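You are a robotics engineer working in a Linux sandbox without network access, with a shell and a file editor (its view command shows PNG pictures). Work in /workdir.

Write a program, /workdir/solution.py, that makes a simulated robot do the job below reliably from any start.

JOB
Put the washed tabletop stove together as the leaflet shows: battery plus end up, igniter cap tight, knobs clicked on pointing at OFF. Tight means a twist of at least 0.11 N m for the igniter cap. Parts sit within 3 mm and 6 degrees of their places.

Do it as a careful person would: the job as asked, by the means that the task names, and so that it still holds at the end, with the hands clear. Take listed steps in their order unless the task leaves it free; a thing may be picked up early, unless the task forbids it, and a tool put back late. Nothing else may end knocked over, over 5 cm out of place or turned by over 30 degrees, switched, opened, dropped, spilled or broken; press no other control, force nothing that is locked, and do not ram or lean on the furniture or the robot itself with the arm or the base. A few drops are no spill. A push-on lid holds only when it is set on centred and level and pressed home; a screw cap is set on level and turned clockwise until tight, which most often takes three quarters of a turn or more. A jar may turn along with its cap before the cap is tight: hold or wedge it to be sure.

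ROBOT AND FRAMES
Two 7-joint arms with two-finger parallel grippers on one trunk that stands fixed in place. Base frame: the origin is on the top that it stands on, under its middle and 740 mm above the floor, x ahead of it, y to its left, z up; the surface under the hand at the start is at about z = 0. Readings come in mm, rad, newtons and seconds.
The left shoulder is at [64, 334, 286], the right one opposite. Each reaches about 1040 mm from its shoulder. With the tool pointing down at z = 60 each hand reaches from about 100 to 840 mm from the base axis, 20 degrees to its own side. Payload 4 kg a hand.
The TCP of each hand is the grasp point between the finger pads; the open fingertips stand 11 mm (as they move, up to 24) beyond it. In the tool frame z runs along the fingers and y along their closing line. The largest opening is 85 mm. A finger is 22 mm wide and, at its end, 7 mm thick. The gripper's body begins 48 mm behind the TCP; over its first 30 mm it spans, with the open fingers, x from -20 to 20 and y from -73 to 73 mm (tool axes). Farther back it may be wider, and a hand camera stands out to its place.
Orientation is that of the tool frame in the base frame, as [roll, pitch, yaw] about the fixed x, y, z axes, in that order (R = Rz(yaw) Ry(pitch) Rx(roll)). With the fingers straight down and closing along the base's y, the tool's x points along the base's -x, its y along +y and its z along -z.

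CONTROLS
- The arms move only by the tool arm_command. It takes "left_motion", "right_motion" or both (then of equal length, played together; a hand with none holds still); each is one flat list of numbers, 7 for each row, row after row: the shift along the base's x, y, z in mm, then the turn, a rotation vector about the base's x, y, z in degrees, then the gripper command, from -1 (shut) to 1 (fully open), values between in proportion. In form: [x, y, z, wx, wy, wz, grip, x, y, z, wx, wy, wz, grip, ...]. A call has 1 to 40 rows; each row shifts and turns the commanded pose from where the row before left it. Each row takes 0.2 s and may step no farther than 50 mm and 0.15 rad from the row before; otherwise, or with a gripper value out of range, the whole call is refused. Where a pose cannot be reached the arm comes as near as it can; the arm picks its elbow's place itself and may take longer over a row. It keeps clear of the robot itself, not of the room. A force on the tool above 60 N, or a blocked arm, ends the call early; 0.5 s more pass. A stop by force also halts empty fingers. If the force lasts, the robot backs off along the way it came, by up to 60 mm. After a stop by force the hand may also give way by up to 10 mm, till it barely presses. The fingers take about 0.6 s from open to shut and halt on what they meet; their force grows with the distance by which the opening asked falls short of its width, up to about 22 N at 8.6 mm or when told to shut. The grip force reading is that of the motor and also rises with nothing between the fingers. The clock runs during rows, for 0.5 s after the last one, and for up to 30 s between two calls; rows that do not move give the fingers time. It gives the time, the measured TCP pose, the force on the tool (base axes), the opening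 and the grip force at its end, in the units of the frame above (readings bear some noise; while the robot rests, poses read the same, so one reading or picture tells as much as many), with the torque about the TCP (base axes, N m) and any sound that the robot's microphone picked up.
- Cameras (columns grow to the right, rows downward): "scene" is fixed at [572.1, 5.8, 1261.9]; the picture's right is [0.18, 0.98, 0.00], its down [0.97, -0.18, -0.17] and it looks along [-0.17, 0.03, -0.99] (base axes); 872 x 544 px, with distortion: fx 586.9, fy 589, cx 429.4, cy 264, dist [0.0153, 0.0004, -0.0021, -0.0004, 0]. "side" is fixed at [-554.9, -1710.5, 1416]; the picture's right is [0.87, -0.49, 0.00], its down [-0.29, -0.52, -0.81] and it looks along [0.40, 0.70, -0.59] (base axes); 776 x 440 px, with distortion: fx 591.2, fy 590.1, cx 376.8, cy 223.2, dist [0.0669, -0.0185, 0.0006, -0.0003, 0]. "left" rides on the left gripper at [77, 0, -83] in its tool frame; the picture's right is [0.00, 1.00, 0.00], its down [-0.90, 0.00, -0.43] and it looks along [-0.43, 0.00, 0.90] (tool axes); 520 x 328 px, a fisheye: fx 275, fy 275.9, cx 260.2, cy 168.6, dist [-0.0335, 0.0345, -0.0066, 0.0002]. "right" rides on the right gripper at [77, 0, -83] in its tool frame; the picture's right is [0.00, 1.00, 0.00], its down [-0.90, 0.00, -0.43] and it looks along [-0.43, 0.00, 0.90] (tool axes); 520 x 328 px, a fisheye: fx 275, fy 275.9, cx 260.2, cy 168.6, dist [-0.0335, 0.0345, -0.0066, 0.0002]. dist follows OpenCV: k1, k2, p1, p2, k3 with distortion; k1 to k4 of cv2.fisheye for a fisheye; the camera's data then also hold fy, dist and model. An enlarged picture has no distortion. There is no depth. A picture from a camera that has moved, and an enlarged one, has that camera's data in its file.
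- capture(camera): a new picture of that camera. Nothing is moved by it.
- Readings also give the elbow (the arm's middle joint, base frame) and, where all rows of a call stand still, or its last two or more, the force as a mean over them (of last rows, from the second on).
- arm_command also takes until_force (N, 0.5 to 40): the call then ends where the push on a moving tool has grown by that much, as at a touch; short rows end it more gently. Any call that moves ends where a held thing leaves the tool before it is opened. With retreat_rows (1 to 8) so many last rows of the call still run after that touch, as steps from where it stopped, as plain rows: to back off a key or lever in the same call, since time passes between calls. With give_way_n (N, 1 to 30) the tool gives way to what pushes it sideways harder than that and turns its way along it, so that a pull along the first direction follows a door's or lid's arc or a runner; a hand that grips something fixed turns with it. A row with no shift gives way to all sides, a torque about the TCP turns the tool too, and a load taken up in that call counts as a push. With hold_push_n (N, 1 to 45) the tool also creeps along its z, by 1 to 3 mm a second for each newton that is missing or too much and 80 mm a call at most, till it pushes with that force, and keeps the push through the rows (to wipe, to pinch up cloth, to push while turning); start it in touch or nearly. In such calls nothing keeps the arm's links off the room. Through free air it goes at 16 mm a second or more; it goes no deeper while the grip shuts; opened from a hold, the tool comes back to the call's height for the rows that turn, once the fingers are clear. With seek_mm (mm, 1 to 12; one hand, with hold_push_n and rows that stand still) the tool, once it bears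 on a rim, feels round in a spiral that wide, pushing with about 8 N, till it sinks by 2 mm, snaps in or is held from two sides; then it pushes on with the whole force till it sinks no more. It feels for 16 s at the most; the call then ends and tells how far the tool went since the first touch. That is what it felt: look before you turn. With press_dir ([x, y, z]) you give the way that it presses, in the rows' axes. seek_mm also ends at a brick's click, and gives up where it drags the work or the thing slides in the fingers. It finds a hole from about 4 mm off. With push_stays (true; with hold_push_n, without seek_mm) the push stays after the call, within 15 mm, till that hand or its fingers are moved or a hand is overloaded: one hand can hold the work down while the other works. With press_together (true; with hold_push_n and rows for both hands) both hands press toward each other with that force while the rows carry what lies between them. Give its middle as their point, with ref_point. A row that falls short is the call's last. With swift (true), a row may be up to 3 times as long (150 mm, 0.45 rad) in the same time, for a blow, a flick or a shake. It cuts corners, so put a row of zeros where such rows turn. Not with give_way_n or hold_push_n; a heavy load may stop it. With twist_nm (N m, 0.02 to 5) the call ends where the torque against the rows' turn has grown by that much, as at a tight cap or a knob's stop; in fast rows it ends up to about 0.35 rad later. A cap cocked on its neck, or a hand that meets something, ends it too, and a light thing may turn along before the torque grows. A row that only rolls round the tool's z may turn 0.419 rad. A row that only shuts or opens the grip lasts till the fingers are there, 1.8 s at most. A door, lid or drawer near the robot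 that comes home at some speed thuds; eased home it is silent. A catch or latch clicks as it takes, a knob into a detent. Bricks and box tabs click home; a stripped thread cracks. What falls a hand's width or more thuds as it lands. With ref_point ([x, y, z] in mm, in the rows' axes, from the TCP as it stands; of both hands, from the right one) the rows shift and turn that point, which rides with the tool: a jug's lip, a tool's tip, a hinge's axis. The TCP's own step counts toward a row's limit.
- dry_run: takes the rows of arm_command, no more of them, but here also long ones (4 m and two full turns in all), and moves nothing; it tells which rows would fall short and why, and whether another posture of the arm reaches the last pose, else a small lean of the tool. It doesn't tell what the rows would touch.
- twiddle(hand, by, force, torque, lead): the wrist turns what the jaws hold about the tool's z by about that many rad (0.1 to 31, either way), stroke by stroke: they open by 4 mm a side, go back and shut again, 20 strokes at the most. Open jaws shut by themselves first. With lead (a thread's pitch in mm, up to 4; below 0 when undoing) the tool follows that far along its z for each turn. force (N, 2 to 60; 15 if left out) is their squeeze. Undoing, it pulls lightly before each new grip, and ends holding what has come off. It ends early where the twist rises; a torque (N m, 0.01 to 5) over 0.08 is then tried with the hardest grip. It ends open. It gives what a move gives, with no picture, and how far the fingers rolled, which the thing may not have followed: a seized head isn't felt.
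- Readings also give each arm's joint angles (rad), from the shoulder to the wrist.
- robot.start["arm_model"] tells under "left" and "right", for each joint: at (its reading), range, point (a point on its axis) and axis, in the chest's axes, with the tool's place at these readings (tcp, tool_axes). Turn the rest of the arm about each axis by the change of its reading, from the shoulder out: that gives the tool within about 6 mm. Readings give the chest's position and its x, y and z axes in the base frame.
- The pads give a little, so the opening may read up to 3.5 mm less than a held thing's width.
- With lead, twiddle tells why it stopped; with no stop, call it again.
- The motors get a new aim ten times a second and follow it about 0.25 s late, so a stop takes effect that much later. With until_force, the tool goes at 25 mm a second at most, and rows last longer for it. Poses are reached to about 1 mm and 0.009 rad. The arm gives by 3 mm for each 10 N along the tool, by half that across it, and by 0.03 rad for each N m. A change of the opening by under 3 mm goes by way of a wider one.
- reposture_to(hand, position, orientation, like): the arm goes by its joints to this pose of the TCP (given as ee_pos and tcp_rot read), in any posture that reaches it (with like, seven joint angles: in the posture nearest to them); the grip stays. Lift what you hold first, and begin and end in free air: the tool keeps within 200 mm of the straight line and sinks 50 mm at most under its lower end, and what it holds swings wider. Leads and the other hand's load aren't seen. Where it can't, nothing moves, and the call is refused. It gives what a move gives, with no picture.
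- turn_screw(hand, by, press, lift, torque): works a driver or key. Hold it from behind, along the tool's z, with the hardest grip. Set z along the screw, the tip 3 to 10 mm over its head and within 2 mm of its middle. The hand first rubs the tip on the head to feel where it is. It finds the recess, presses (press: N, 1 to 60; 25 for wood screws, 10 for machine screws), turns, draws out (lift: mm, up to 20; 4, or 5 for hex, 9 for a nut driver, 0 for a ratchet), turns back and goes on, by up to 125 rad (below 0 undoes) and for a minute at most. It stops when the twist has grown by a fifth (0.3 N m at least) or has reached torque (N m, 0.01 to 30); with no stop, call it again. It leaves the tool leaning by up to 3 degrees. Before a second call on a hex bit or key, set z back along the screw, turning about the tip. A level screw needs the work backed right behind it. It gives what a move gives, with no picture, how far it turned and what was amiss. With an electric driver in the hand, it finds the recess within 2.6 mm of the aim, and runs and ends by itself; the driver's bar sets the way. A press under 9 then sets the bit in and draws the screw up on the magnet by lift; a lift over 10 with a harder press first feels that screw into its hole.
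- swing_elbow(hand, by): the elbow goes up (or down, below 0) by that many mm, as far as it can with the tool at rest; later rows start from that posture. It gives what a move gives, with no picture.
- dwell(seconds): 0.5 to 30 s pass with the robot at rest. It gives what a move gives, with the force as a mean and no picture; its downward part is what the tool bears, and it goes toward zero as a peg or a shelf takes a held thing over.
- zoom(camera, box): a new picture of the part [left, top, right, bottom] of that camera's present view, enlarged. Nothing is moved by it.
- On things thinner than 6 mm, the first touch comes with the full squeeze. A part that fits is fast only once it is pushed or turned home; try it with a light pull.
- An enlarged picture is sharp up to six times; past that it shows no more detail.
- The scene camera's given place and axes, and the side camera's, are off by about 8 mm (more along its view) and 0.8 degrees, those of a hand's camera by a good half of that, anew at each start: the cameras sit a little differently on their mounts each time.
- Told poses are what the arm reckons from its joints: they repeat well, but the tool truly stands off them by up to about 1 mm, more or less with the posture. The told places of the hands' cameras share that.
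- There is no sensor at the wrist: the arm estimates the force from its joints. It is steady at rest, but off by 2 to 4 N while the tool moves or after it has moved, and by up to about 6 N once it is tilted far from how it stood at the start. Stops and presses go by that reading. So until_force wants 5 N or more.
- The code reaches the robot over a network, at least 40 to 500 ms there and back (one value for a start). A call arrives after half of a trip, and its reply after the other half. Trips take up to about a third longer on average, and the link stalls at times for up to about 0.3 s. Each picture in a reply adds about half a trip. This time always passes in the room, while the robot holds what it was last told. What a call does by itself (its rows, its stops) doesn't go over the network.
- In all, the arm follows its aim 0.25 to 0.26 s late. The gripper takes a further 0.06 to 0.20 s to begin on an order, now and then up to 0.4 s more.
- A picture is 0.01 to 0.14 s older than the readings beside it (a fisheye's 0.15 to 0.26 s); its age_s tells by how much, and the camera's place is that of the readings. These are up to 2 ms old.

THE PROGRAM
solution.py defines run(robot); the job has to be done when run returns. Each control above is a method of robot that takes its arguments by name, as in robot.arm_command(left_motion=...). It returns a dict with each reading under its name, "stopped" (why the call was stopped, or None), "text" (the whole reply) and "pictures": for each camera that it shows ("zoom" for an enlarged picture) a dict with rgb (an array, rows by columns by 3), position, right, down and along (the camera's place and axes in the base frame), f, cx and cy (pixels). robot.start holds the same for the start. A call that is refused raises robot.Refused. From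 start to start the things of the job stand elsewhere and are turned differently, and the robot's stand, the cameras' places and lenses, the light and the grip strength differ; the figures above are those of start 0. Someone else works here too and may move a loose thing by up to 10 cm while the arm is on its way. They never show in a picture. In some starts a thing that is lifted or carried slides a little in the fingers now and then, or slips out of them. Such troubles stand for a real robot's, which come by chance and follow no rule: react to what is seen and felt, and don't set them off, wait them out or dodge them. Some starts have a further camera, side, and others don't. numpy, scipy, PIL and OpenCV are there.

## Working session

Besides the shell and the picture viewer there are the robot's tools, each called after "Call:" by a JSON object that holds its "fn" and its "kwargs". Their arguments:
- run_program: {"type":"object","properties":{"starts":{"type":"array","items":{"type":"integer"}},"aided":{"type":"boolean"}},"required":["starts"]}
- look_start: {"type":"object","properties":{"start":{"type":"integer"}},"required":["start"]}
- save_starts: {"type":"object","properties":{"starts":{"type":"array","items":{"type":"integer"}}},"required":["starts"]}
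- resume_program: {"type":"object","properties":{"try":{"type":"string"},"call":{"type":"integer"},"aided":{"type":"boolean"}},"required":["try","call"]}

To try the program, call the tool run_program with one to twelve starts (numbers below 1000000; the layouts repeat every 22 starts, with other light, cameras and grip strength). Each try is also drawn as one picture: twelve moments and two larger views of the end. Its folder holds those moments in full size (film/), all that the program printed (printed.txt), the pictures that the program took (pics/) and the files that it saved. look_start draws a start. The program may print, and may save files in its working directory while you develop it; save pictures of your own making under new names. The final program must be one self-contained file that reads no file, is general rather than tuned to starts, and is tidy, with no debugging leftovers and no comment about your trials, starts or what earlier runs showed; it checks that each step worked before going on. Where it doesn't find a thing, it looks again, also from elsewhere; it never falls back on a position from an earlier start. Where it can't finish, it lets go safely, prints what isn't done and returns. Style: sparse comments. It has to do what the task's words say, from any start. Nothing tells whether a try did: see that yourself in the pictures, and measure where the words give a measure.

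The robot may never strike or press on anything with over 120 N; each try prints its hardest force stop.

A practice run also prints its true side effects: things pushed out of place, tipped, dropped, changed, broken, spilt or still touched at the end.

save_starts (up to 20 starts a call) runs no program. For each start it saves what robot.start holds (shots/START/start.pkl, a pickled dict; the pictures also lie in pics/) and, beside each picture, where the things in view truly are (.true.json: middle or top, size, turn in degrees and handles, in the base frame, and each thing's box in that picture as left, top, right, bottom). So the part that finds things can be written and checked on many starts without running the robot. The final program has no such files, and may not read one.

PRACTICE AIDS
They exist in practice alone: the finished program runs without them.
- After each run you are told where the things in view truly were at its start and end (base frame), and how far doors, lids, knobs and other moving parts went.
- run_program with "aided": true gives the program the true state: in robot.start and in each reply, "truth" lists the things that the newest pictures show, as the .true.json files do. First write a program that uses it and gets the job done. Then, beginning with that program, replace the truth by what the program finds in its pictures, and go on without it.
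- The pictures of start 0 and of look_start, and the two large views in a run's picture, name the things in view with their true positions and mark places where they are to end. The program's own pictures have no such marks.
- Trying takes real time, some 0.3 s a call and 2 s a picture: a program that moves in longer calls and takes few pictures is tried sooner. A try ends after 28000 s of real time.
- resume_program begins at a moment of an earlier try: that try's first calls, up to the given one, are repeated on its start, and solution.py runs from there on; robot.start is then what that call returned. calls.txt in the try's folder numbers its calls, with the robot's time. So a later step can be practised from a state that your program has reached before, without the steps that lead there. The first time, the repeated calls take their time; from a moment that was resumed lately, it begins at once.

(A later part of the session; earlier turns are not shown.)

```bash
cd /workdir; cat dev/p2_vision.py
```

```text
# ---------------------------------------------------------------- vision

ON_LEVEL = (10, 10, 0.3, 0.01, 0.01, 10)
RAY_STEPS = np.array([2.5, 4.5, 7, 10, 13, 17, 21, 26, 31, 37, 43, 50, 58, 67, 77, 88, 100, 115, 135, 160])


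def ramp(value, low, high):
    return np.clip((value - low) / (high - low), 0, 1)


def colour_match(name, tone):
    """How well log colours, taken against the colour of the table nearby, match a named paint."""
    red, green, blue = (tone[..., i] for i in range(3))
    warm, yellow = red - green, green - blue
    return {
        'red': lambda: ramp(warm, 0.2, 0.4),
        'green': lambda: ramp(warm, -0.38, -0.55),
        'bare': lambda: ramp(warm, -0.6, -0.42),
        'brass': lambda: ramp(yellow, 0.1, 0.3) * ramp(warm, 0.25, 0.1),
        'dark': lambda: ramp(red, -0.35, -0.65) * ramp(warm + yellow, 0.05, -0.15),
        'glossy': lambda: (0.3 + 0.7 * ramp(red, -0.35, -0.65)) * ramp(warm + yellow, 0.05, -0.15),
        'pale': lambda: ramp(warm, 0.2, -0.05) * ramp(green, -1, -0.6),
        'grey': lambda: ramp(warm + yellow, -0.1, -0.3) * ramp(green, -0.8, -0.5),
        'mirror': lambda: 0.4 + 0.6 * ramp(warm + yellow, -0.1, -0.3),
        'table': lambda: ramp(np.hypot(warm, yellow), 0.24, 0.14),
    }[name]()


def directions(log_picture):
    """Edge normals as unit vectors of the doubled angle, fading where the picture is flat."""
    gx, gy = (cv2.Sobel(log_picture, cv2.CV_32F, *d, scale=1 / 8) for d in ((1, 0), (0, 1)))
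    ones = np.ones(3, np.float32)
    xx, yy, xy = (gx * gx) @ ones, (gy * gy) @ ones, (gx * gy) @ ones
    return np.dstack([xx - yy, 2 * xy]) / (xx + yy + 0.07 ** 2)[..., None]


def doubled(normals):
    return np.stack([normals[..., 0] ** 2 - normals[..., 1] ** 2, 2 * normals[..., 0] * normals[..., 1]], -1)


def sample(picture, pixels):
    grid = np.atleast_2d(pixels.astype(np.float32).reshape(len(pixels), -1, 2))
    values = cv2.remap(picture, grid, None, cv2.INTER_LINEAR, borderMode=cv2.BORDER_REPLICATE)
    return values.reshape(*pixels.shape[:-1], -1)


def shaded(points, eye, balls, margin=0):
    """Which points lie behind a ball as seen from eye."""
    balls = np.reshape(balls, (-1, 4))
    rays = (points - eye) / norm(points - eye, axis=1, keepdims=True)
    along = np.maximum(rays @ (balls[:, :3] - eye).T, 0)
    return (((balls[:, :3] - eye) ** 2).sum(1) - along ** 2 < (balls[:, 3] + margin) ** 2).any(1)


class View:
    """An enlarged picture, which is free of distortion. Fingers and the balls of arms may hide parts of it."""

    def __init__(self, camera, picture, holder, fingers=(), balls=()):
        self.camera, self.holder, self.fingers, self.balls = camera, holder, list(fingers), balls
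        self.f, self.centre = picture['f'], np.array([picture['cx'], picture['cy']])
        self.rgb = cv2.GaussianBlur(picture['rgb'].astype(np.float32), (0, 0), 0.7)
        self.size = np.array(self.rgb.shape[1::-1])
        self.tone = np.log(self.rgb + 12)
        self.tone -= self.table_tones(cv2.resize(self.tone, None, fx=0.2, fy=0.2, interpolation=cv2.INTER_AREA))

    def table_tones(self, tones):
        hue = tones[..., :2] - tones[..., 1:]
        wood = ((hue > [0.14, 0.1]) & (hue < [0.6, 0.7])).all(2)
        if wood.mean() > 0.08:
            self.camera.table_tone = np.median(tones[wood], 0)
        usual = self.camera.table_tone
        weight = (norm(hue - (usual[:2] - usual[1:]), axis=2) < 0.13).astype(np.float32)
        local = (cv2.GaussianBlur((tones - usual) * weight[..., None], (0, 0), 6)
                 / (cv2.GaussianBlur(weight, (0, 0), 6)[..., None] + 0.02))
        return cv2.resize(usual + local, tuple(self.size.tolist()))

    @property
    def pose(self):
        return self.holder @ self.camera.mount

    def project(self, points):
        q = carried(inv(self.pose), points)
        return q[..., :2] / np.maximum(q[..., 2:], 1) * self.f + self.centre

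    def normals(self, points, tangents):
        along = self.project(points + 0.1 * tangents) - self.project(points)
        return along[..., ::-1] * [1, -1] / (norm(along, axis=-1, keepdims=True) + 1e-9)

    def inside(self, points, margin=4):
        pixels = self.project(points)
        return ((pixels > margin) & (pixels < self.size - 1 - margin)).all(-1)

    def scale(self, point):
        """Pixels for each mm at that point."""
        return self.f / max(30, carried(inv(self.pose), point)[2])

    def onto_level(self, points, z):
        eye = self.pose[:3, 3]
        return eye + (points - eye) * (z - eye[2]) / (points[..., 2:] - eye[2])

    def unhidden(self, points, things):
        towards = self.pose[:3, 3] - points
        towards /= norm(towards, axis=1, keepdims=True)
        probes = points[:, None] + towards[:, None] * RAY_STEPS[:, None]
        free = np.ones(probes.shape[:2], bool)
        for thing in things:
            near = (norm(probes - thing.middle(), axis=2) < thing.shape.reach) & free.all(1, keepdims=True)
            if near.any():
                free[near] = thing.distance(probes[near]) > (1.5 if thing.kind == 'fingers' else -0.25)
        return free.all(1)

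    def own_edges(self, thing, marks=True):
        eye = carried(inv(thing.pose), self.pose[:3, 3])
        edges = moved_edges(thing.pose, thing.shape.edges(eye, marks))
        return edges[self.unhidden(edges[:, :3], [thing])]

    def in_sight(self, points, others=()):
        seen = self.inside(points) & ~shaded(points, self.pose[:3, 3], self.balls)
        seen[seen] = self.unhidden(points[seen], [*self.fingers, *others])
        return seen

    def shows(self, paint, points):
        return colour_match(paint, sample(self.tone, self.project(points))).mean(-1)

    def edge_offsets(self, edges, reach):
        """For each model edge point: how many pixels off the nearest clear edge lies, and how clear it is."""
        pixels, normals = self.project(edges[:, :3]), self.normals(edges[:, :3], edges[:, 3:])
        steps = np.arange(-reach - 1.5, reach + 1.6, 0.5)
        line = pixels[:, None] + normals[:, None] * steps[:, None]
        sideways = (normals[:, ::-1] * [1, -1])[:, None]
        left, middle, right = (sample(self.rgb, line + k * sideways) for k in (-1, 0, 1))
        profile = (left + middle + right) / 3
        slope = norm(profile[:, 2:] - profile[:, :-2], axis=2)
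        across = norm(right - left, axis=2)[:, 2:-2] / 2
        inner, steps = slope[:, 1:-1], steps[2:-2]
        peaks = (inner >= slope[:, :-2]) & (inner > slope[:, 2:]) & (across < 0.55 * inner + 1)
        clear = peaks * ramp(inner / (profile[:, 2:-2].mean(2) + 40), 0.025, 0.25) ** 0.5
        rows, best = np.arange(len(edges)), (clear * np.exp(-0.7 * (steps / reach) ** 2)).argmax(1)
        a, b, c = (slope[rows, best + k] for k in range(3))
        return steps[best] + 0.25 * np.clip((a - c) / (a - 2 * b + c - 1e-9), -1, 1), clear[rows, best], normals


def fit(views, things, spread, slack, others=(), camera_spread=(1e-4,) * 6):
    """Moves the things as one, and the camera on its mount, till their edges lie on the pictures' edges.

    The spreads tell how unsure each of the six freedoms is; slack is how many mm the edges may be off.
    """
    prior = 1 / np.r_[spread, camera_spread].astype(float) ** 2
    total, seen = np.zeros(12), {}
    for stage, share in enumerate((1, 0.6, 0.35, 0.15, 0)):
        origin, rows = things[0].pose, []
        for view in views:
            if stage in (0, 3):
                parts = [(t, view.own_edges(t)) for t in things]
                seen[view] = moved_edges(inv(origin), np.vstack(
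                    [e[view.in_sight(e[:, :3], [o for o in (*things, *others) if o is not t])] for t, e in parts]))
            edges = moved_edges(origin, seen[view])
            if len(edges) < 8:
                continue
            reach = max(2.0, share * slack * view.scale(edges[:, :3].mean(0)))
            offsets, clear, normals = view.edge_offsets(edges, reach)
            q = carried(inv(view.pose), edges[:, :3])
            local = np.c_[normals, -(normals * q[:, :2]).sum(1) / q[:, 2]] * view.f / q[:, 2:]
            pull = local @ view.pose[:3, :3].T
            rows.append(np.c_[pull, np.radians(np.cross(edges[:, :3] - origin[:3, 3], pull)),
                              -local, -np.radians(np.cross(q, local)), offsets, clear, np.full(len(q), reach)])
        if not rows:
            return
        rows = np.vstack(rows)
        jacobian, (offsets, clear, reach) = rows[:, :12], rows[:, 12:].T
        step = np.zeros(12)
        for i in range(6):
            weights = 0.15 * clear / (1 + ((offsets - jacobian @ step) / np.maximum(1, reach * 0.7 ** i)) ** 2) ** 2
            step = np.linalg.solve(jacobian.T * weights @ jacobian + np.diag(prior),
                                   jacobian.T * weights @ offsets - prior * total)
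        total += step
        for t in things:
            t.pose = nudged(origin, step[:6]) @ inv(origin) @ t.pose
        views[0].camera.mount = views[0].camera.mount @ nudged(shift(), step[6:])


def appraise(view, thing, others=()):
    """From 0 to 1, how well the picture shows the thing in its pose."""
    edges = view.own_edges(thing)
    seen = view.in_sight(edges[:, :3], others)
    if seen.sum() < 12:
        return 0.0
    allowed = max(1.0, 0.45 * view.scale(thing.middle()))
    offsets, clear, _ = view.edge_offsets(edges[seen], allowed + 0.5)
    score = np.mean(ramp(clear, 0, 0.4) * (abs(offsets) < allowed)) * ramp(seen.mean(), 0.1, 0.45)
    for name, points in thing.shape.paints:
        points = carried(thing.pose, points)
        points = points[view.in_sight(points, [thing, *others])]
        if len(points):
            score *= 0.15 + 0.85 * ramp(view.shows(name, points), 0.1, 0.65)
    return float(score)


class Level:
    """The picture laid flat on a level plane round a point."""

    def __init__(self, view, middle, extent):
        self.view, self.middle = view, middle
        self.cell = max(0.7, extent / 290)
        self.half = int(extent / self.cell)
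        to_base = np.array([[self.cell, 0, middle[0] - self.half * self.cell],
                            [0, self.cell, middle[1] - self.half * self.cell], [0, 0, middle[2]], [0, 0, 1]])
        lens = np.array([[view.f, 0, view.centre[0]], [0, view.f, view.centre[1]], [0, 0, 1]])
        smooth = cv2.GaussianBlur(view.tone, (0, 0), 0.5 * self.cell * view.scale(middle))
        self.tone = cv2.warpPerspective(smooth, lens @ inv(view.pose)[:3] @ to_base, (2 * self.half + 1,) * 2,
                                        flags=cv2.INTER_LINEAR | cv2.WARP_INVERSE_MAP)
        self.directions = cv2.split(directions(self.tone))
        self.paint = lru_cache(None)(lambda name: colour_match(name, self.tone))

    def correlate(self, picture, points, weights):
        cells = np.round((self.view.onto_level(points, self.middle[2]) - self.middle)[:, :2] / self.cell).astype(int)
        size = min(abs(cells).max(), self.half)
        cells = np.clip(cells, -size, size) + size
        kernel = np.zeros((2 * size + 1,) * 2, np.float32)
        np.add.at(kernel, (cells[:, 1], cells[:, 0]), weights / len(points))
        return cv2.filter2D(picture, -1, kernel, borderType=cv2.BORDER_CONSTANT)

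    def likely_places(self, thing, reach):
        """Poses, shifted by up to reach, in which the thing's rims and paints match, with how well they do."""
        edges = self.view.own_edges(thing, marks=False)
        along = np.subtract(*(self.view.onto_level(edges[:, :3] + k * edges[:, 3:], self.middle[2]) for k in (0.1, 0)))
        wanted = -doubled(along / (norm(along, axis=1, keepdims=True) + 1e-9))
        match = np.maximum(sum(self.correlate(self.directions[i], edges[:, :3], wanted[:, i]) for i in (0, 1)), 0)
        for name, points in thing.shape.paints:
            points = carried(thing.pose, points)
            points = points[self.view.unhidden(points, [thing])]
            if len(points):
                match *= 0.3 + 0.7 * self.correlate(self.paint(name), points, 1.0)
        match = cv2.GaussianBlur(match, (0, 0), 0.7)
        peaks = np.argwhere((match == cv2.dilate(match, np.ones((9, 9), np.uint8))) & (match > 0.14))
        offsets = (peaks[:, ::-1] - self.half) * self.cell
        return [(match[tuple(peak)], shift(*offset) @ thing.pose) for peak, offset in zip(peaks, offsets)
                if abs(offset).max() <= reach]


def best_poses(view, poses, edges, paints=(), blur=0.4):
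    """The poses sorted by how well these edges and paints show in them; blur is in mm."""
    poses = np.array(poses)

    def placed(points, origin=1):
        return points @ poses[:, :3, :3].transpose(0, 2, 1) + origin * poses[:, None, :3, 3]

    points = placed(edges[:, :3])
    wanted = doubled(view.normals(points, placed(edges[:, 3:], 0)))
    found = cv2.GaussianBlur(directions(view.tone), (0, 0), max(0.3, blur * view.scale(points[0].mean(0))))
    scores = ((sample(found, view.project(points)) * wanted).sum(2) * view.inside(points)).mean(1)
    for name, spots in paints:
        scores += 0.5 * view.shows(name, placed(spots))
    return poses[np.argsort(-scores)]


def find(view, kind, poses, reach, count=1, others=(), spread=ON_LEVEL):
    """Things of that kind near any of these poses, the best first."""
    levels, places, found = {}, [], []
    for guess in (Thing(kind, pose) for pose in poses):
        middle = np.r_[guess.middle()[:2], np.median(view.own_edges(guess, marks=False)[:, 2])]
        key = tuple(np.round(middle / 12))
        if key not in levels:
            levels[key] = Level(view, middle, reach + guess.shape.reach)
        places += levels[key].likely_places(guess, reach)
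    for _, pose in sorted(places, key=lambda place: -place[0])[:count + min(len(poses), 5)]:
        thing = Thing(kind, pose)
        shape = thing.shape
        if len(shape.marks):
            rims_only = Thing(kind, pose, Shape(shape.tubes, rims=[shape.rims]))
            fit([view], [rims_only], spread, 2.5, others)
            turned = [rims_only.pose @ turn('z', a) for a in range(360)]
            thing.pose = best_poses(view, turned, shape.marks, shape.mark_paints)[0]
        fit([view], [thing], spread, 2.5, others)
        thing.score, thing.view = appraise(view, thing, others), view
        found.append(thing)
    return sorted(found, key=lambda t: -t.score)


class Camera:
    """The scene camera, or the one that rides on an arm."""

    def __init__(self, robot, name, arms, arm=None):
        self.robot, self.name, self.arms, self.arm = robot, name, arms, arm
        picture = robot.start['pictures'][name]
        self.f, self.centre = picture['f'], np.array([picture['cx'], picture['cy']])
        self.size = np.array(picture['rgb'].shape[1::-1])
        axes = Rotation.from_matrix(np.transpose([picture['right'], picture['down'], picture['along']])).as_matrix()
        self.mount = inv(self.holder()) @ pose_of(picture['position'], axes)
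        self.table_tone = np.log(np.float32([150, 108, 76]))

    def holder(self):
        return self.arm.tool if self.arm else shift()

    def pixels(self, points, holder=None):
        q = carried(inv((self.holder() if holder is None else holder) @ self.mount), points)
        aside = norm(q[:, :2], axis=1, keepdims=True) + 1e-9
        spread = np.arctan2(aside, q[:, 2:]) if self.arm else aside / np.maximum(q[:, 2:], 1)
        return self.centre + self.f * spread * q[:, :2] / aside

    def look(self, points):
        pixels = self.pixels(points)
        return self.zoom(pixels.min(0), pixels.max(0))

    def zoom(self, low, high):
        limit = self.centre * [0.12, 0] if self.arm else 0
        low = np.clip(low, limit, self.size - limit - 60)
        high = np.clip(high, low + 60, self.size - limit)
        picture = self.robot.zoom(camera=self.name, box=[int(v) for v in (*low, *high)])['pictures']['zoom']
        fingers = [Thing('fingers', self.arm.tool, finger_shape(self.arm.opening))] if self.arm else []
        balls = np.vstack([arm.balls() for arm in self.arms if arm is not self.arm])
        return View(self, picture, self.holder(), fingers, balls)
```

```bash
cd /workdir; cat dev/p3_arm.py
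```

```text
# ---------------------------------------------------------------- arms

UPPER_ARM, FOREARM, WRIST = 420.8, 314.3, 309.5
JOINT_LIMITS = np.array([2.95, 2.1, 2.95, 2.5, 2.95, 2.0, 2.98])
ROW_MM, ROW_DEGREES = 45, 8.4
Route = namedtuple('Route', 'legs swept')


class Trouble(Exception):
    pass


def heading_of(tool):
    """The bearing of the hand's camera side."""
    return bearing(tool[:3, 1]) + 90


def between(a, b, mm=ROW_MM, degrees=ROW_DEGREES):
    """Poses after a up to b, no farther apart than the given steps."""
    step = step_between(a, b)
    count = int(np.ceil(max(norm(step[:3]) / mm, norm(step[3:]) / degrees, 1e-6)))
    return [nudged(a, step * (i + 1) / count) for i in range(count)]


def gap_between(balls, others):
    return (norm(balls[:, None, :3] - others[:, :3], axis=2) - balls[:, 3:] - others[:, 3]).min()


class Arm:
    """One arm: its kinematics, its readings and its rows. Joint angles have the same signs on both sides."""

    def __init__(self, robot, readings, name):
        self.robot, self.readings, self.name = robot, readings, name
        self.side = 1 if name == 'left' else -1
        self.signs = np.array([-1, 1, 1, 1, 1, 1, 1] if name == 'left' else [1, 1, -1, 1, -1, 1, -1])
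        self.shoulder = np.array([60, 330 * self.side, 285.8])
        self.width = 85

    def reading(self, name):
        return np.array(self.readings[f'{self.name}_{name}'], float)

    @property
    def tool(self):
        return pose_of(self.reading('ee_pos'), Rotation.from_euler('xyz', self.reading('tcp_rot')).as_matrix())

    @property
    def joints(self):
        return self.reading('joint angles') * self.signs

    @property
    def opening(self):
        return float(np.clip(self.reading('opening'), 0, 85))

    def to_wrist(self, tool):
        return tool[:3, 3] - WRIST * tool[:3, 2] - self.shoulder

    def polar_pose(self, azimuth, radius, z, twist=0):
        return shift(*self.shoulder[:2], z) @ turn('z', azimuth) @ shift(radius) @ turn('z', twist) @ DOWN

    def posture(self, tool):
        """Joint angles with the elbow on top."""
        w = self.to_wrist(tool)
        bend = np.arccos(np.clip((w @ w - UPPER_ARM ** 2 - FOREARM ** 2) / (2 * UPPER_ARM * FOREARM), -1, 1))
        pitch = (np.arctan2(norm(w[:2]), w[2])
                 - np.arctan2(FOREARM * np.sin(bend), UPPER_ARM + FOREARM * np.cos(bend)))
        rest = turn('y', -np.degrees(pitch + bend)) @ turn('z', -bearing(w)) @ tool @ turn('z', 180)
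        roll = wrap(bearing(rest[:3, 2]), 180)
        rest = turn('z', -roll) @ rest
        return np.array([np.radians(bearing(w)), pitch, 0, bend, np.radians(roll),
                         np.arctan2(rest[0, 2], rest[2, 2]), np.arctan2(rest[1, 0], rest[1, 1])])

    def strain(self, tool):
        """0 for an easy pose, rising to 1 at the end of what the joints allow."""
        q = self.posture(tool)
        twist = abs(wrap(heading_of(tool) - np.degrees(q[0])))
        return max(0, (abs(q[0]) - 1.8) / 0.7, (0.25 - q[1]) / 0.17, (q[3] - 2.3) / 0.18, (0.8 - q[3]) / 0.5,
                   (abs(q[4]) - 0.6) / 0.8, (abs(q[5]) - 1.7) / 0.25, (twist - 110) / 52, (abs(q[6]) - 2.3) / 0.55)

    def chain(self, q):
        """Elbow, wrist, tool pose and Jacobian."""
        frame, points, axes = shift(*self.shoulder), [], []
        for angle, axis, length in zip(np.degrees(q), 'zyzyzyz', (0, 0, UPPER_ARM, 0, FOREARM, 0, WRIST)):
            points.append(frame[:3, 3])
            axes.append(frame[:3, 'xyz'.index(axis)])
            frame = frame @ turn(axis, angle) @ shift(z=length)
        jacobian = np.c_[np.cross(axes, frame[:3, 3] - np.array(points)), np.degrees(axes)].T
        return points[3], points[5], frame @ turn('z', 180), jacobian

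    def follow(self, q, goal):
        """The joint angles that a row leads to: the arm moves its joints as little as it can."""
        for gain in (0.5, 1, 1):
            _, _, tool, jacobian = self.chain(q)
            q = q + gain * np.linalg.lstsq(jacobian, step_between(tool, goal), rcond=None)[0]
        return q

    def link_balls(self, q):
        elbow, wrist, _, _ = self.chain(q)
        return np.vstack([np.linspace([*self.shoulder, 62], [*elbow, 62], 8)[1:],
                          np.linspace([*elbow, 56], [*wrist, 52], 7)[1:]])

    def balls(self):
        return np.vstack([self.link_balls(self.joints), carried(self.tool, hand_balls(round(self.opening)))])

    def call(self, control, **arguments):
        self.readings.update(getattr(self.robot, control)(**arguments))
        return self.readings['stopped']

    def rows(self, steps, **options):
        """Plays the steps and returns why they were stopped, if they were."""
        for i in range(0, len(steps), 40):
            motion = [float(v) for step in steps[i:i + 40] for v in (*step, self.width / 42.5 - 1)]
            stopped = self.call('arm_command', **{f'{self.name}_motion': motion}, **options)
            if stopped:
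                return stopped
        return None

    def glide(self, *goals, mm=ROW_MM, rest=0, **options):
        poses = [self.tool]
        for goal in goals:
            poses += between(poses[-1], goal, mm)
        return self.rows([step_between(a, b) for a, b in zip(poses, poses[1:])] + [np.zeros(6)] * rest, **options)

    def grip(self, width):
        self.width = width
        self.rows([np.zeros(6)])

    def reposture(self, tool):
        try:
            return self.call('reposture_to', hand=self.name, position=tool[:3, 3].tolist(),
                             orientation=Rotation.from_matrix(tool[:3, :3]).as_euler('xyz').tolist(),
                             like=(self.posture(tool) * self.signs).tolist())
        except self.robot.Refused as refusal:
            raise Trouble(f'the {self.name} arm cannot change its posture') from refusal


class Room:
    """What stands in the way. Walls may be anywhere outside the area that the things span."""

    def __init__(self):
        self.things = []
        pole = [(-160 * t, 0, 0, 22, 60 + 610 * t, 150 + 610 * t) for t in np.linspace(0, 1, 9)]
        bracket = [(x, 0, 0, r, 0, 122) for x, r in ((-75, 38), (-35, 34), (0, 48), (45, 34))]
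        self.mast = Thing('mast', shift(), Shape(pole + bracket + [(-140, 0, 0, 75, 700, 960)]))
        self.pillars = Thing('pillars', shift(), Shape([(60, y, 0, 52, 0, 345) for y in (-330, 330)]))
        self.place_walls(0)

    def of_kind(self, kind):
        return [t for t in self.things if t.kind == kind]

    def place_walls(self, margin):
        self.corner = np.array([600.0, 402.0])
        for t in self.things:
            self.corner = np.maximum(self.corner, carried(t.pose, t.shape.edges()[:, :3])[:, :2].max(0) + margin)

    def gap(self, balls, skip=(), among=None):
        gaps = [(self.corner - balls[:, :2] - balls[:, 3:]).min()]
        for t in among or [self.mast, self.pillars] + self.things:
            near = balls[norm(balls[:, :3] - t.middle(), axis=1) - balls[:, 3] < t.shape.reach + 25]
            if len(near) and t not in skip:
                gaps.append((t.distance(near[:, :3]) - near[:, 3]).min())
        return min(gaps)

    def columns(self, skip=()):
        """Upright cylinders (x, y, radius, top) that cover everything."""
        columns = [self.mast.shape.tubes[:, [0, 1, 3, 5]], self.pillars.shape.tubes[:, [0, 1, 3, 5]]]
        for t in self.things:
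            if t.kind in ('stove', 'leaflet'):
                x0, x1, y0, y1 = t.shape.boxes[0, 1:5]
                grid = product(np.linspace(x0 + 15, x1 - 15, 10), np.linspace(y0 + 15, y1 - 15, 10))
                tops = carried(t.pose, [(x, y, t.shape.height, 22) for x, y in grid])
                columns.append(tops[:, [0, 1, 3, 2]])
            elif t not in skip:
                top = carried(t.pose, [(0, 0, 0), (0, 0, t.shape.height)])[:, 2].max()
                lying = np.sin(np.radians(tilt_of(t.pose)))
                columns.append([(*t.middle()[:2], t.shape.radius + lying * t.shape.height / 2,
                                 top + lying * t.shape.radius)])
        return np.vstack(columns)


def load_balls(shape, pose):
    """Balls that cover the footprint of a held part."""
    size = min(shape.radius, 9)
    rings = [around(r, z, int(r / 3) + 1) for r in np.arange(shape.radius - size, -0.1, -28)
             for z in {size, max(size, shape.height - size)}]
    return carried(pose, np.insert(np.vstack(rings), 3, size, axis=1))


def headroom(balls, columns, margin):
    """How far the balls are above the columns that come within the margin of them."""
    near = norm(balls[:, None, :2] - columns[:, :2], axis=2) < balls[:, 3:] + columns[:, 2] + margin
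    return np.where(near, balls[:, 2:3] - balls[:, 3:] - columns[:, 3], 1e3).min()


def arc(arm, start, goal, bulge):
    """Tool poses that take the wrist round the shoulder, so that the last joint never winds up."""
    ends = []
    for tool in (start, goal):
        w, heading = arm.to_wrist(tool), heading_of(tool)
        lean = step_between(DOWN, turn('z', -heading) @ tool)[3:]
        ends.append(np.r_[bearing(w), norm(w[:2]), tool[2, 3], wrap(heading - bearing(w)), lean])
    change = ends[1] - ends[0]
    length = np.hypot(np.radians(change[0]) * (ends[0][1] + ends[1][1]) / 2, abs(change[1]) + 2 * abs(bulge))
    count = int(np.ceil(max(length / 36, np.hypot(change[0] + change[3], norm(change[4:])) / 8, 1)))
    poses = []
    for t in np.linspace(0, 1, count + 1):
        azimuth, radius, z, twist, *lean = ends[0] + t * change
        tool = turn('z', azimuth + twist) @ nudged(DOWN, np.r_[0, 0, 0, lean])
        tool[:3, 3] = arm.polar_pose(azimuth, radius + bulge * np.sin(np.pi * t), 0)[:3, 3] + WRIST * tool[:3, 2]
        tool[2, 3] = z
        poses.append(tool)
    return poses


def plan_route(room, arm, q, start, goal, balls, skip=()):
    """The lowest free way for the balls that ride on the tool.

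    Gives legs of poses, with the elbow to be put back on top between them, and the space swept; or None.
    """
    columns, options = room.columns(skip), []
    tall = columns[:, 3] > 270
    for bulge in (0, -60, 60, -130, 130):
        poses = arc(arm, start, goal, bulge)
        margins = np.clip([min(apart(p, start), apart(p, goal)) for p in poses], 2, 22)
        lifts = [max(0, 18 - headroom(carried(p, balls), columns[~tall], m)) for p, m in zip(poses, margins)]
        z = np.array([p[2, 3] for p in poses])
        needed, index = z + lifts, np.arange(len(z))
        heights = np.max([z] + [needed[i] - 25 * np.maximum(abs(index - i) - 1, 0) for i in np.nonzero(lifts)[0]], 0)
        poses = [shift(z=h - p[2, 3]) @ p for p, h in zip(poses, heights)]
        options.append((heights.max() + 0.3 * abs(bulge), [start] + poses + [goal]))
        if not any(lifts) and len(poses) < 5:
            break
    for _, poses in sorted(options, key=lambda option: option[0]):
        poses = [p for a, b in zip(poses, poses[1:]) if not np.allclose(a, b, atol=1e-4) for p in between(a, b)]
        route = rehearse(room, arm, q, poses or [goal], balls)
        if route:
            return route
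    return None


def rehearse(room, arm, q, poses, balls):
    fixed = [room.mast] + room.of_kind('leaflet')

    def gap(spheres, obstacles):
        return room.gap(spheres, among=obstacles)

    def sound(angles, tool):
        elbow, _, reached, _ = arm.chain(angles)
        return (norm(step_between(reached, tool)) < 1 and (abs(angles) < JOINT_LIMITS).all() and angles[3] > 0.15
                and gap(arm.link_balls(angles), fixed) > least_arm
                and norm(elbow - arm.chain(arm.posture(tool))[0]) < 170 and abs(angles[2]) < 1.4)

    least_arm = min(5, gap(arm.link_balls(q), fixed) - 2)
    least_hand = min(2, gap(carried(arm.chain(q)[2], balls), fixed + [room.pillars]) - 2)
    legs, swept = [[]], []
    for tool in poses:
        after = arm.follow(q, tool)
        if not sound(after, tool):
            after = arm.follow(arm.posture(arm.chain(q)[2]), tool)
            legs.append([])
            if not sound(after, tool) or after[1] < 0.03 or len(legs) > 6:
                return None
        if gap(carried(tool, balls), fixed + [room.pillars]) < least_hand:
            return None
        q = after
        legs[-1].append(tool)
        swept += [arm.link_balls(q), carried(tool, balls[balls[:, 3] > 12])]
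    return Route(legs, np.vstack(swept))
```

```bash
cd /workdir; cat dev/p4_scene.py
```

```text
# ---------------------------------------------------------------- getting about and finding things

COUNTS = {'drip pan': 2, 'burner head': 2, 'flame ring': 2, 'burner cap': 2, 'pan support': 2, 'wok ring': 1,
          'igniter cap': 1, 'bezel': 2, 'knob': 2, 'holder': 1, 'battery': 1}
CELLS = np.array([(x, y, 10.0) for x in range(-30, 700, 35) for y in range(-800, 840, 35)])


def resting_poses(kind):
    if kind != 'battery':
        return [shift()]
    lying = [turn('z', a) @ shift(-25, 0, 7) @ turn('y', 90) for a in range(0, 360, 24)]
    return [shift(), shift(z=50) @ turn('x', 180)] + lying


def surroundings(thing, margin):
    """Points that enclose the thing."""
    shape = thing.shape
    return carried(thing.pose, np.vstack([around(shape.radius + margin, z, 16) for z in (0, shape.height)]
                                         + [[(0, 0, -margin), (0, 0, shape.height + margin)]]))


def clash(a, b):
    """Whether two sightings cannot both be true."""
    if {a.kind, b.kind} == {'battery', 'holder'}:
        return False
    if 'stove' in (a.kind, b.kind):
        return min(a.distance(b.middle()), b.distance(a.middle())) < 0
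    return norm(a.middle() - b.middle()) < 0.85 * (a.shape.tubes[0, 3] + b.shape.tubes[0, 3]) + 4


class Workplace:
    def __init__(self, robot):
        self.robot, self.readings, self.room = robot, dict(robot.start), Room()
        self.arms = [Arm(robot, self.readings, name) for name in ('left', 'right')]
        self.scene = Camera(robot, 'scene', self.arms)
        self.cameras = {arm: Camera(robot, arm.name, self.arms, arm) for arm in self.arms}
        self.unseen = np.ones(len(CELLS), bool)
        self.stove, self.area, self.calibrated = None, None, []

    def follow(self, arm, legs):
        for i, leg in enumerate(legs):
            stopped = (i and arm.reposture(arm.tool)) or (leg and arm.glide(*leg, rest=2))
            if stopped:
                raise Trouble(f'the {arm.name} arm was stopped: {stopped}')

    def route(self, arm, goal, load=None):
        balls = hand_balls(round(max(arm.width, arm.opening)))
        if load:
            balls = np.vstack([balls, load_balls(load.shape, inv(arm.tool) @ load.pose)])
        return plan_route(self.room, arm, arm.joints, arm.tool, goal, balls, [load])

    def travel(self, arm, goal, load=None):
        route = self.route(arm, goal, load)
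        if not route:
            raise Trouble(f'the {arm.name} arm finds no free way')
        self.clear_away(self.other(arm), route.swept)
        self.follow(arm, route.legs)

    def other(self, arm):
        return self.arms[arm is self.arms[0]]

    def clear_away(self, arm, space):
        """Parks the arm away from the space that the other one needs."""
        def room_left(q, tool):
            return gap_between(np.vstack([arm.link_balls(q)[2:], carried(tool, hand_balls(round(arm.width)))]), space)

        now = room_left(arm.joints, arm.tool)
        if now > 45:
            return
        spots = [arm.polar_pose(arm.side * azimuth, radius, z) for azimuth in range(-30, 121, 10)
                 for radius, z in ((300, 170), (450, 200))]
        rated = [(min(room_left(arm.posture(spot), spot), 150) - 0.02 * apart(spot, arm.tool), spot) for spot in spots]
        for gap, spot in sorted(rated, key=lambda pair: -pair[0]):
            route = gap > now + 5 and self.route(arm, spot)
            if route and gap_between(route.swept, self.other(arm).balls()) > min(20, now):
                return self.follow(arm, route.legs)
        if now < 5:
            raise Trouble(f'the {arm.name} arm is in the way')

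    def untangle(self):
        """Brings an arm whose shoulder starts bent backwards into the usual posture."""
        for arm in self.arms:
            if arm.joints[1] < 0:
                azimuth = bearing(arm.to_wrist(arm.tool))
                arm.reposture(arm.polar_pose(azimuth, 400, 300, 0.5 * wrap(heading_of(arm.tool) - azimuth)))

    def missing(self, trust=0.5):
        return [kind for kind, count in COUNTS.items()
                if sum(t.score >= trust for t in self.room.of_kind(kind)) < count]

    def note(self, thing):
        """Adds a sighting, unless better ones speak against it."""
        things = self.room.things
        rivals = [t for t in things if t.kind != 'leaflet' and not t.fitted and clash(t, thing)]
        kin = sorted((t for t in self.room.of_kind(thing.kind) if t not in rivals), key=lambda t: t.score)
        if len(kin) >= COUNTS[thing.kind]:
            rivals.append(kin[0])
        if all(t.score < thing.score for t in rivals):
            things[:] = [t for t in things if t not in rivals] + [thing]

    def take_in(self, view, trust):
        middle = view.onto_level(carried(view.pose, np.r_[(view.size / 2 - view.centre) / view.f, 1]), 0)
        reach = min(430, 0.55 * view.size.max() / view.scale(middle))
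        if not self.stove:
            self.find_stove(view, shift(*middle), reach)
        for kind in self.missing(0.7):
            guesses = [shift(*middle) @ pose for pose in resting_poses(kind)]
            for thing in find(view, kind, guesses, reach, COUNTS[kind], self.room.of_kind('stove')):
                if thing.score >= trust and self.on_table(view, thing):
                    self.note(self.in_holder(view, thing))
        if self.area is None:
            self.room.place_walls(25 if self.calibrated else 0)

    def on_table(self, view, thing):
        ring = around(thing.shape.reach + 6, 0, 36) + thing.middle() * [1, 1, 0]
        ring = ring[view.in_sight(ring, [thing, self.room.mast, self.room.pillars, *self.room.of_kind('stove')])]
        return len(ring) > 5 and view.shows('table', ring) > 0.35

    def in_holder(self, view, thing):
        """A battery that stands in its holder stands a little higher."""
        for holder in self.room.of_kind('holder') if thing.kind == 'battery' else ():
            if abs(thing.pose[2, 2]) > 0.9 and apart(holder.pose, thing.pose) < 8:
                thing.pose = shift(*(view.onto_level(thing.middle(), 29) - thing.middle())) @ thing.pose
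                fit([view], [thing], ON_LEVEL, 1, [holder])
                thing.score = appraise(view, thing, [holder])
        return thing

    def find_stove(self, view, near, reach):
        for burner in find(view, 'burner', [near], reach, 2):
            if burner.score > 0.55 and not self.stove:
                wide = view.camera.look(around(300, DECK) + burner.pose[:3, 3])
                poses = [burner.pose @ turn('z', a) @ shift(-x, -y) for x, y in BURNERS for a in np.arange(0, 360, 0.5)]
                stove = Thing('stove', best_poses(wide, poses, SHAPES['stove'].marks[::2], blur=1)[0])
                fit([wide], [stove], (10, 10, 8, 0.01, 0.01, 5), 5)
                if appraise(wide, stove) > 0.62:
                    stove.score, stove.view, self.stove = 9, wide, stove
                    self.room.things[:] = [t for t in self.room.things if not clash(t, stove)] + [stove]

    def find_leaflet(self):
        """The leaflet leans back behind the stove; if it isn't seen, it may be anywhere there."""
        back = carried(self.stove.pose, self.stove.shape.marks[:, :3])[:, 0].max()
        poses = [shift(back + x, self.stove.pose[1, 3] + y) @ turn('z', yaw) @ turn('y', -60)
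                 for x, y, yaw in product(range(0, 140, 5), range(-70, 71, 5), np.arange(-7.5, 8, 1.5))]
        edges = SHAPES['leaflet'].marks
        view = self.scene.look(np.vstack([carried(pose, edges[:, :3]) for pose in poses[::97]]))
        options = [Thing('leaflet', pose) for pose in best_poses(view, poses, edges[::2], blur=2.5)[:40:5]]
        for option in options:
            fit([view], [option], (10, 10, 2, 0.1, 0.5, 3), 6)
            option.score, option.view = appraise(view, option, [self.stove]), view
        best = max(options, key=lambda option: option.score)
        self.room.things += [best] if best.score > 0.55 else [
            Thing('leaflet', shift(back + x, self.stove.pose[1, 3] + y) @ turn('y', -60))
            for x, y in product((15, 100), (-20, 20))]
        self.room.place_walls(0)

    def open_cells(self, balls):
        """The cells of the table that the scene camera sees past the robot."""
        fixed = [(*t[:2], z, t[3]) for t in (*self.room.mast.shape.tubes, *self.room.pillars.shape.tubes)
                 for z in np.arange(t[4] + t[3] / 2, t[5], t[3])]
        pixels = self.scene.pixels(CELLS)
        return (((pixels > 8) & (pixels < self.scene.size - 8)).all(1)
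                & ~shaded(CELLS, self.scene.mount[:3, 3], np.vstack([fixed, *balls]), 8))

    def scan(self, done, trust, width=800):
        """Takes enlarged scene pictures of what hasn't been seen yet."""
        pixels, visible = self.scene.pixels(CELLS), self.open_cells([arm.balls() for arm in self.arms])
        per_mm = self.scene.f / self.scene.mount[2, 3]
        half = width / 2 * per_mm * self.scene.size / self.scene.size[0]
        covers = (abs(pixels[:, None] - pixels) < half - 45 * per_mm).all(2)
        while not done():
            gains = covers @ (self.unseen * visible * self.promise())
            best = gains.argmax()
            if gains[best] < 1.5:
                return
            self.take_in(self.scene.zoom(pixels[best] - half, pixels[best] + half), trust)
            self.unseen &= ~(covers[best] & visible)

    def promise(self):
        """How likely each cell is to hold a part: they lie near one another."""
        spots = [t.middle() for t in self.room.things if t.kind != 'leaflet'] or [CELLS.mean(0)]
        nearest = norm(CELLS[:, None] - np.array(spots), axis=2).min(1)
        free = np.all([t.distance(CELLS) > 15 for t in (self.room.mast, self.room.pillars, *self.room.things)], 0)
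        return free * (0.1 + ramp(nearest, 380, 180))

    def look_from_elsewhere(self, trust):
        """Moves the arm that uncovers most for the scene camera, or sees most with its own."""
        wanted, options = self.unseen * self.promise(), []
        for arm, azimuth, radius, twist in product(self.arms, range(-90, 111, 15), (350, 480), (0, -140, 140)):
            tool = arm.polar_pose(arm.side * azimuth, radius, 230, twist)
            balls = [arm.link_balls(arm.posture(tool)), carried(tool, hand_balls(85)), self.other(arm).balls()]
            pixels = self.cameras[arm].pixels(CELLS, tool) / self.cameras[arm].size
            own = ((pixels > [0.16, 0.42]) & (pixels < [0.84, 0.92])).all(1) & (arm in self.calibrated)
            gain = wanted @ (own | self.open_cells(balls))
            options.append((gain * (1 - abs(twist) / 700), wanted @ own, own, arm, tool))
        for gain, own_gain, own, arm, tool in sorted(options, key=lambda option: -option[0]):
            if gain > 0.3 and self.room.gap(carried(tool, hand_balls(85))) > 10 and self.route(arm, tool):
                arm.width = 85
                self.travel(arm, tool)
                if own_gain > 0.3:
                    self.take_in(self.cameras[arm].zoom((0, 70), self.cameras[arm].size), trust)
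                    self.unseen &= ~own
                return True
        return False

    def survey(self, done):
        for trust, width in ((0.6, 800), (0.5, 560)):
            for _ in range(8):
                self.scan(done, trust, width)
                if done() or not self.look_from_elsewhere(trust):
                    break
            if done():
                return True
            self.unseen[:] = True
        return False

    def calibrate(self, arm):
        """Finds how the hand's camera sits, and the stove's exact pose, from three views of a burner."""
        camera, options, views = self.cameras[arm], [], []
        for burner in BURNERS:
            x, y, _ = carried(self.stove.pose, [*burner, 0])
            azimuth = bearing(np.array([x, y]) - arm.shoulder[:2])
            first = 1 if wrap(heading_of(arm.tool) - azimuth) > 0 else -1
            tools = [shift(x, y, z) @ turn('z', azimuth + first * twist) @ DOWN
                     for z, twist in ((170, 95), (150, 0), (150, -85))]
            gap = min(self.room.gap(carried(tool, hand_balls(85))) for tool in tools)
            options.append((max(map(arm.strain, tools)) + ramp(gap, 20, 0) + apart(tools[0], arm.tool) / 4000, tools))
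        arm.width = 85
        for tool in min(options, key=lambda option: option[0])[1]:
            if self.route(arm, tool):
                self.travel(arm, tool)
                views.append(camera.zoom(camera.size * [0.17, 0.12], camera.size * [0.83, 1]))
        if len(views) < 2:
            return
        stove = Thing('stove', self.stove.pose.copy())
        stove.pose[2, 3] = 0
        spot = min((stove.pose @ shift(*burner) for burner in BURNERS), key=lambda pose: apart(pose, arm.tool))
        sightings = [(view, b.pose[:2, 3]) for view in views for b in find(view, 'burner', [spot], 55,
                     spread=(10, 10, 8, 0.01, 0.01, 0.01))[:1] if b.score > 0.4]
        if len(sightings) < 2:
            return
        terms = np.vstack([np.c_[np.eye(2), -view.holder[:2, :2]] for view, _ in sightings])
        solved = np.linalg.lstsq(terms, np.concatenate([xy for _, xy in sightings]), rcond=None)[0]
        stove.pose = shift(*(solved[:2] - spot[:2, 3])) @ stove.pose
        told, camera.mount = camera.mount, shift(*solved[2:]) @ camera.mount
        for slack in (7, 4, 2):
            fit(views, [stove], (10, 10, 0.01, 0.01, 0.01, 2), slack, camera_spread=(5, 5, 7, 0.5, 0.5, 0.5))
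        if min(appraise(view, stove) for view in views) < 0.4:
            camera.mount = told
            return
        if not self.calibrated:
            self.align_scene(stove.pose)
        self.calibrated.append(arm)

    def align_scene(self, stove_pose):
        """Corrects the scene camera by the stove's true pose, and with it all that it has found."""
        before = self.scene.mount
        pivot, seen = stove_pose[:3, 3] - before[:3, 3], self.stove.pose[:3, 3] - before[:3, 3]
        tip = np.degrees(np.cross(seen, pivot) / norm(seen) / norm(pivot))
        self.scene.mount = nudged(before, np.r_[pivot * (1 - norm(seen) / norm(pivot)), tip])
        self.stove.pose = stove_pose
        for slack in (6, 3):
            fit([self.stove.view], [self.stove], (1e-3,) * 6, slack, camera_spread=(8, 8, 12, 0.8, 0.8, 0.8))
        for thing in self.room.things:
            if thing is not self.stove and thing.view:
                height, upright = thing.middle()[2], turn('z', -yaw_of(thing.pose)) @ thing.pose
                thing.pose = self.scene.mount @ inv(before) @ thing.pose
                middle = thing.view.onto_level(thing.middle(), height)
                thing.pose = turn('z', yaw_of(thing.pose)) @ upright
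                thing.pose = shift(*(middle - thing.middle())) @ thing.pose

    def find_everything(self):
        self.untangle()
        if not self.survey(lambda: self.stove):
            raise Trouble('the stove is not to be seen')
        self.find_leaflet()
        for arm in self.arms * 2:
            if arm not in self.calibrated:
                self.scan(lambda: not self.missing(0.7), 0.6)
                self.calibrate(arm)
        if not self.calibrated:
            raise Trouble('the hand cameras do not show the stove')
        self.room.place_walls(25)
        self.survey(lambda: not self.missing())
        self.area = cv2.convexHull(np.float32([t.middle()[:2] for t in self.room.things if t.kind != 'leaflet']))
```

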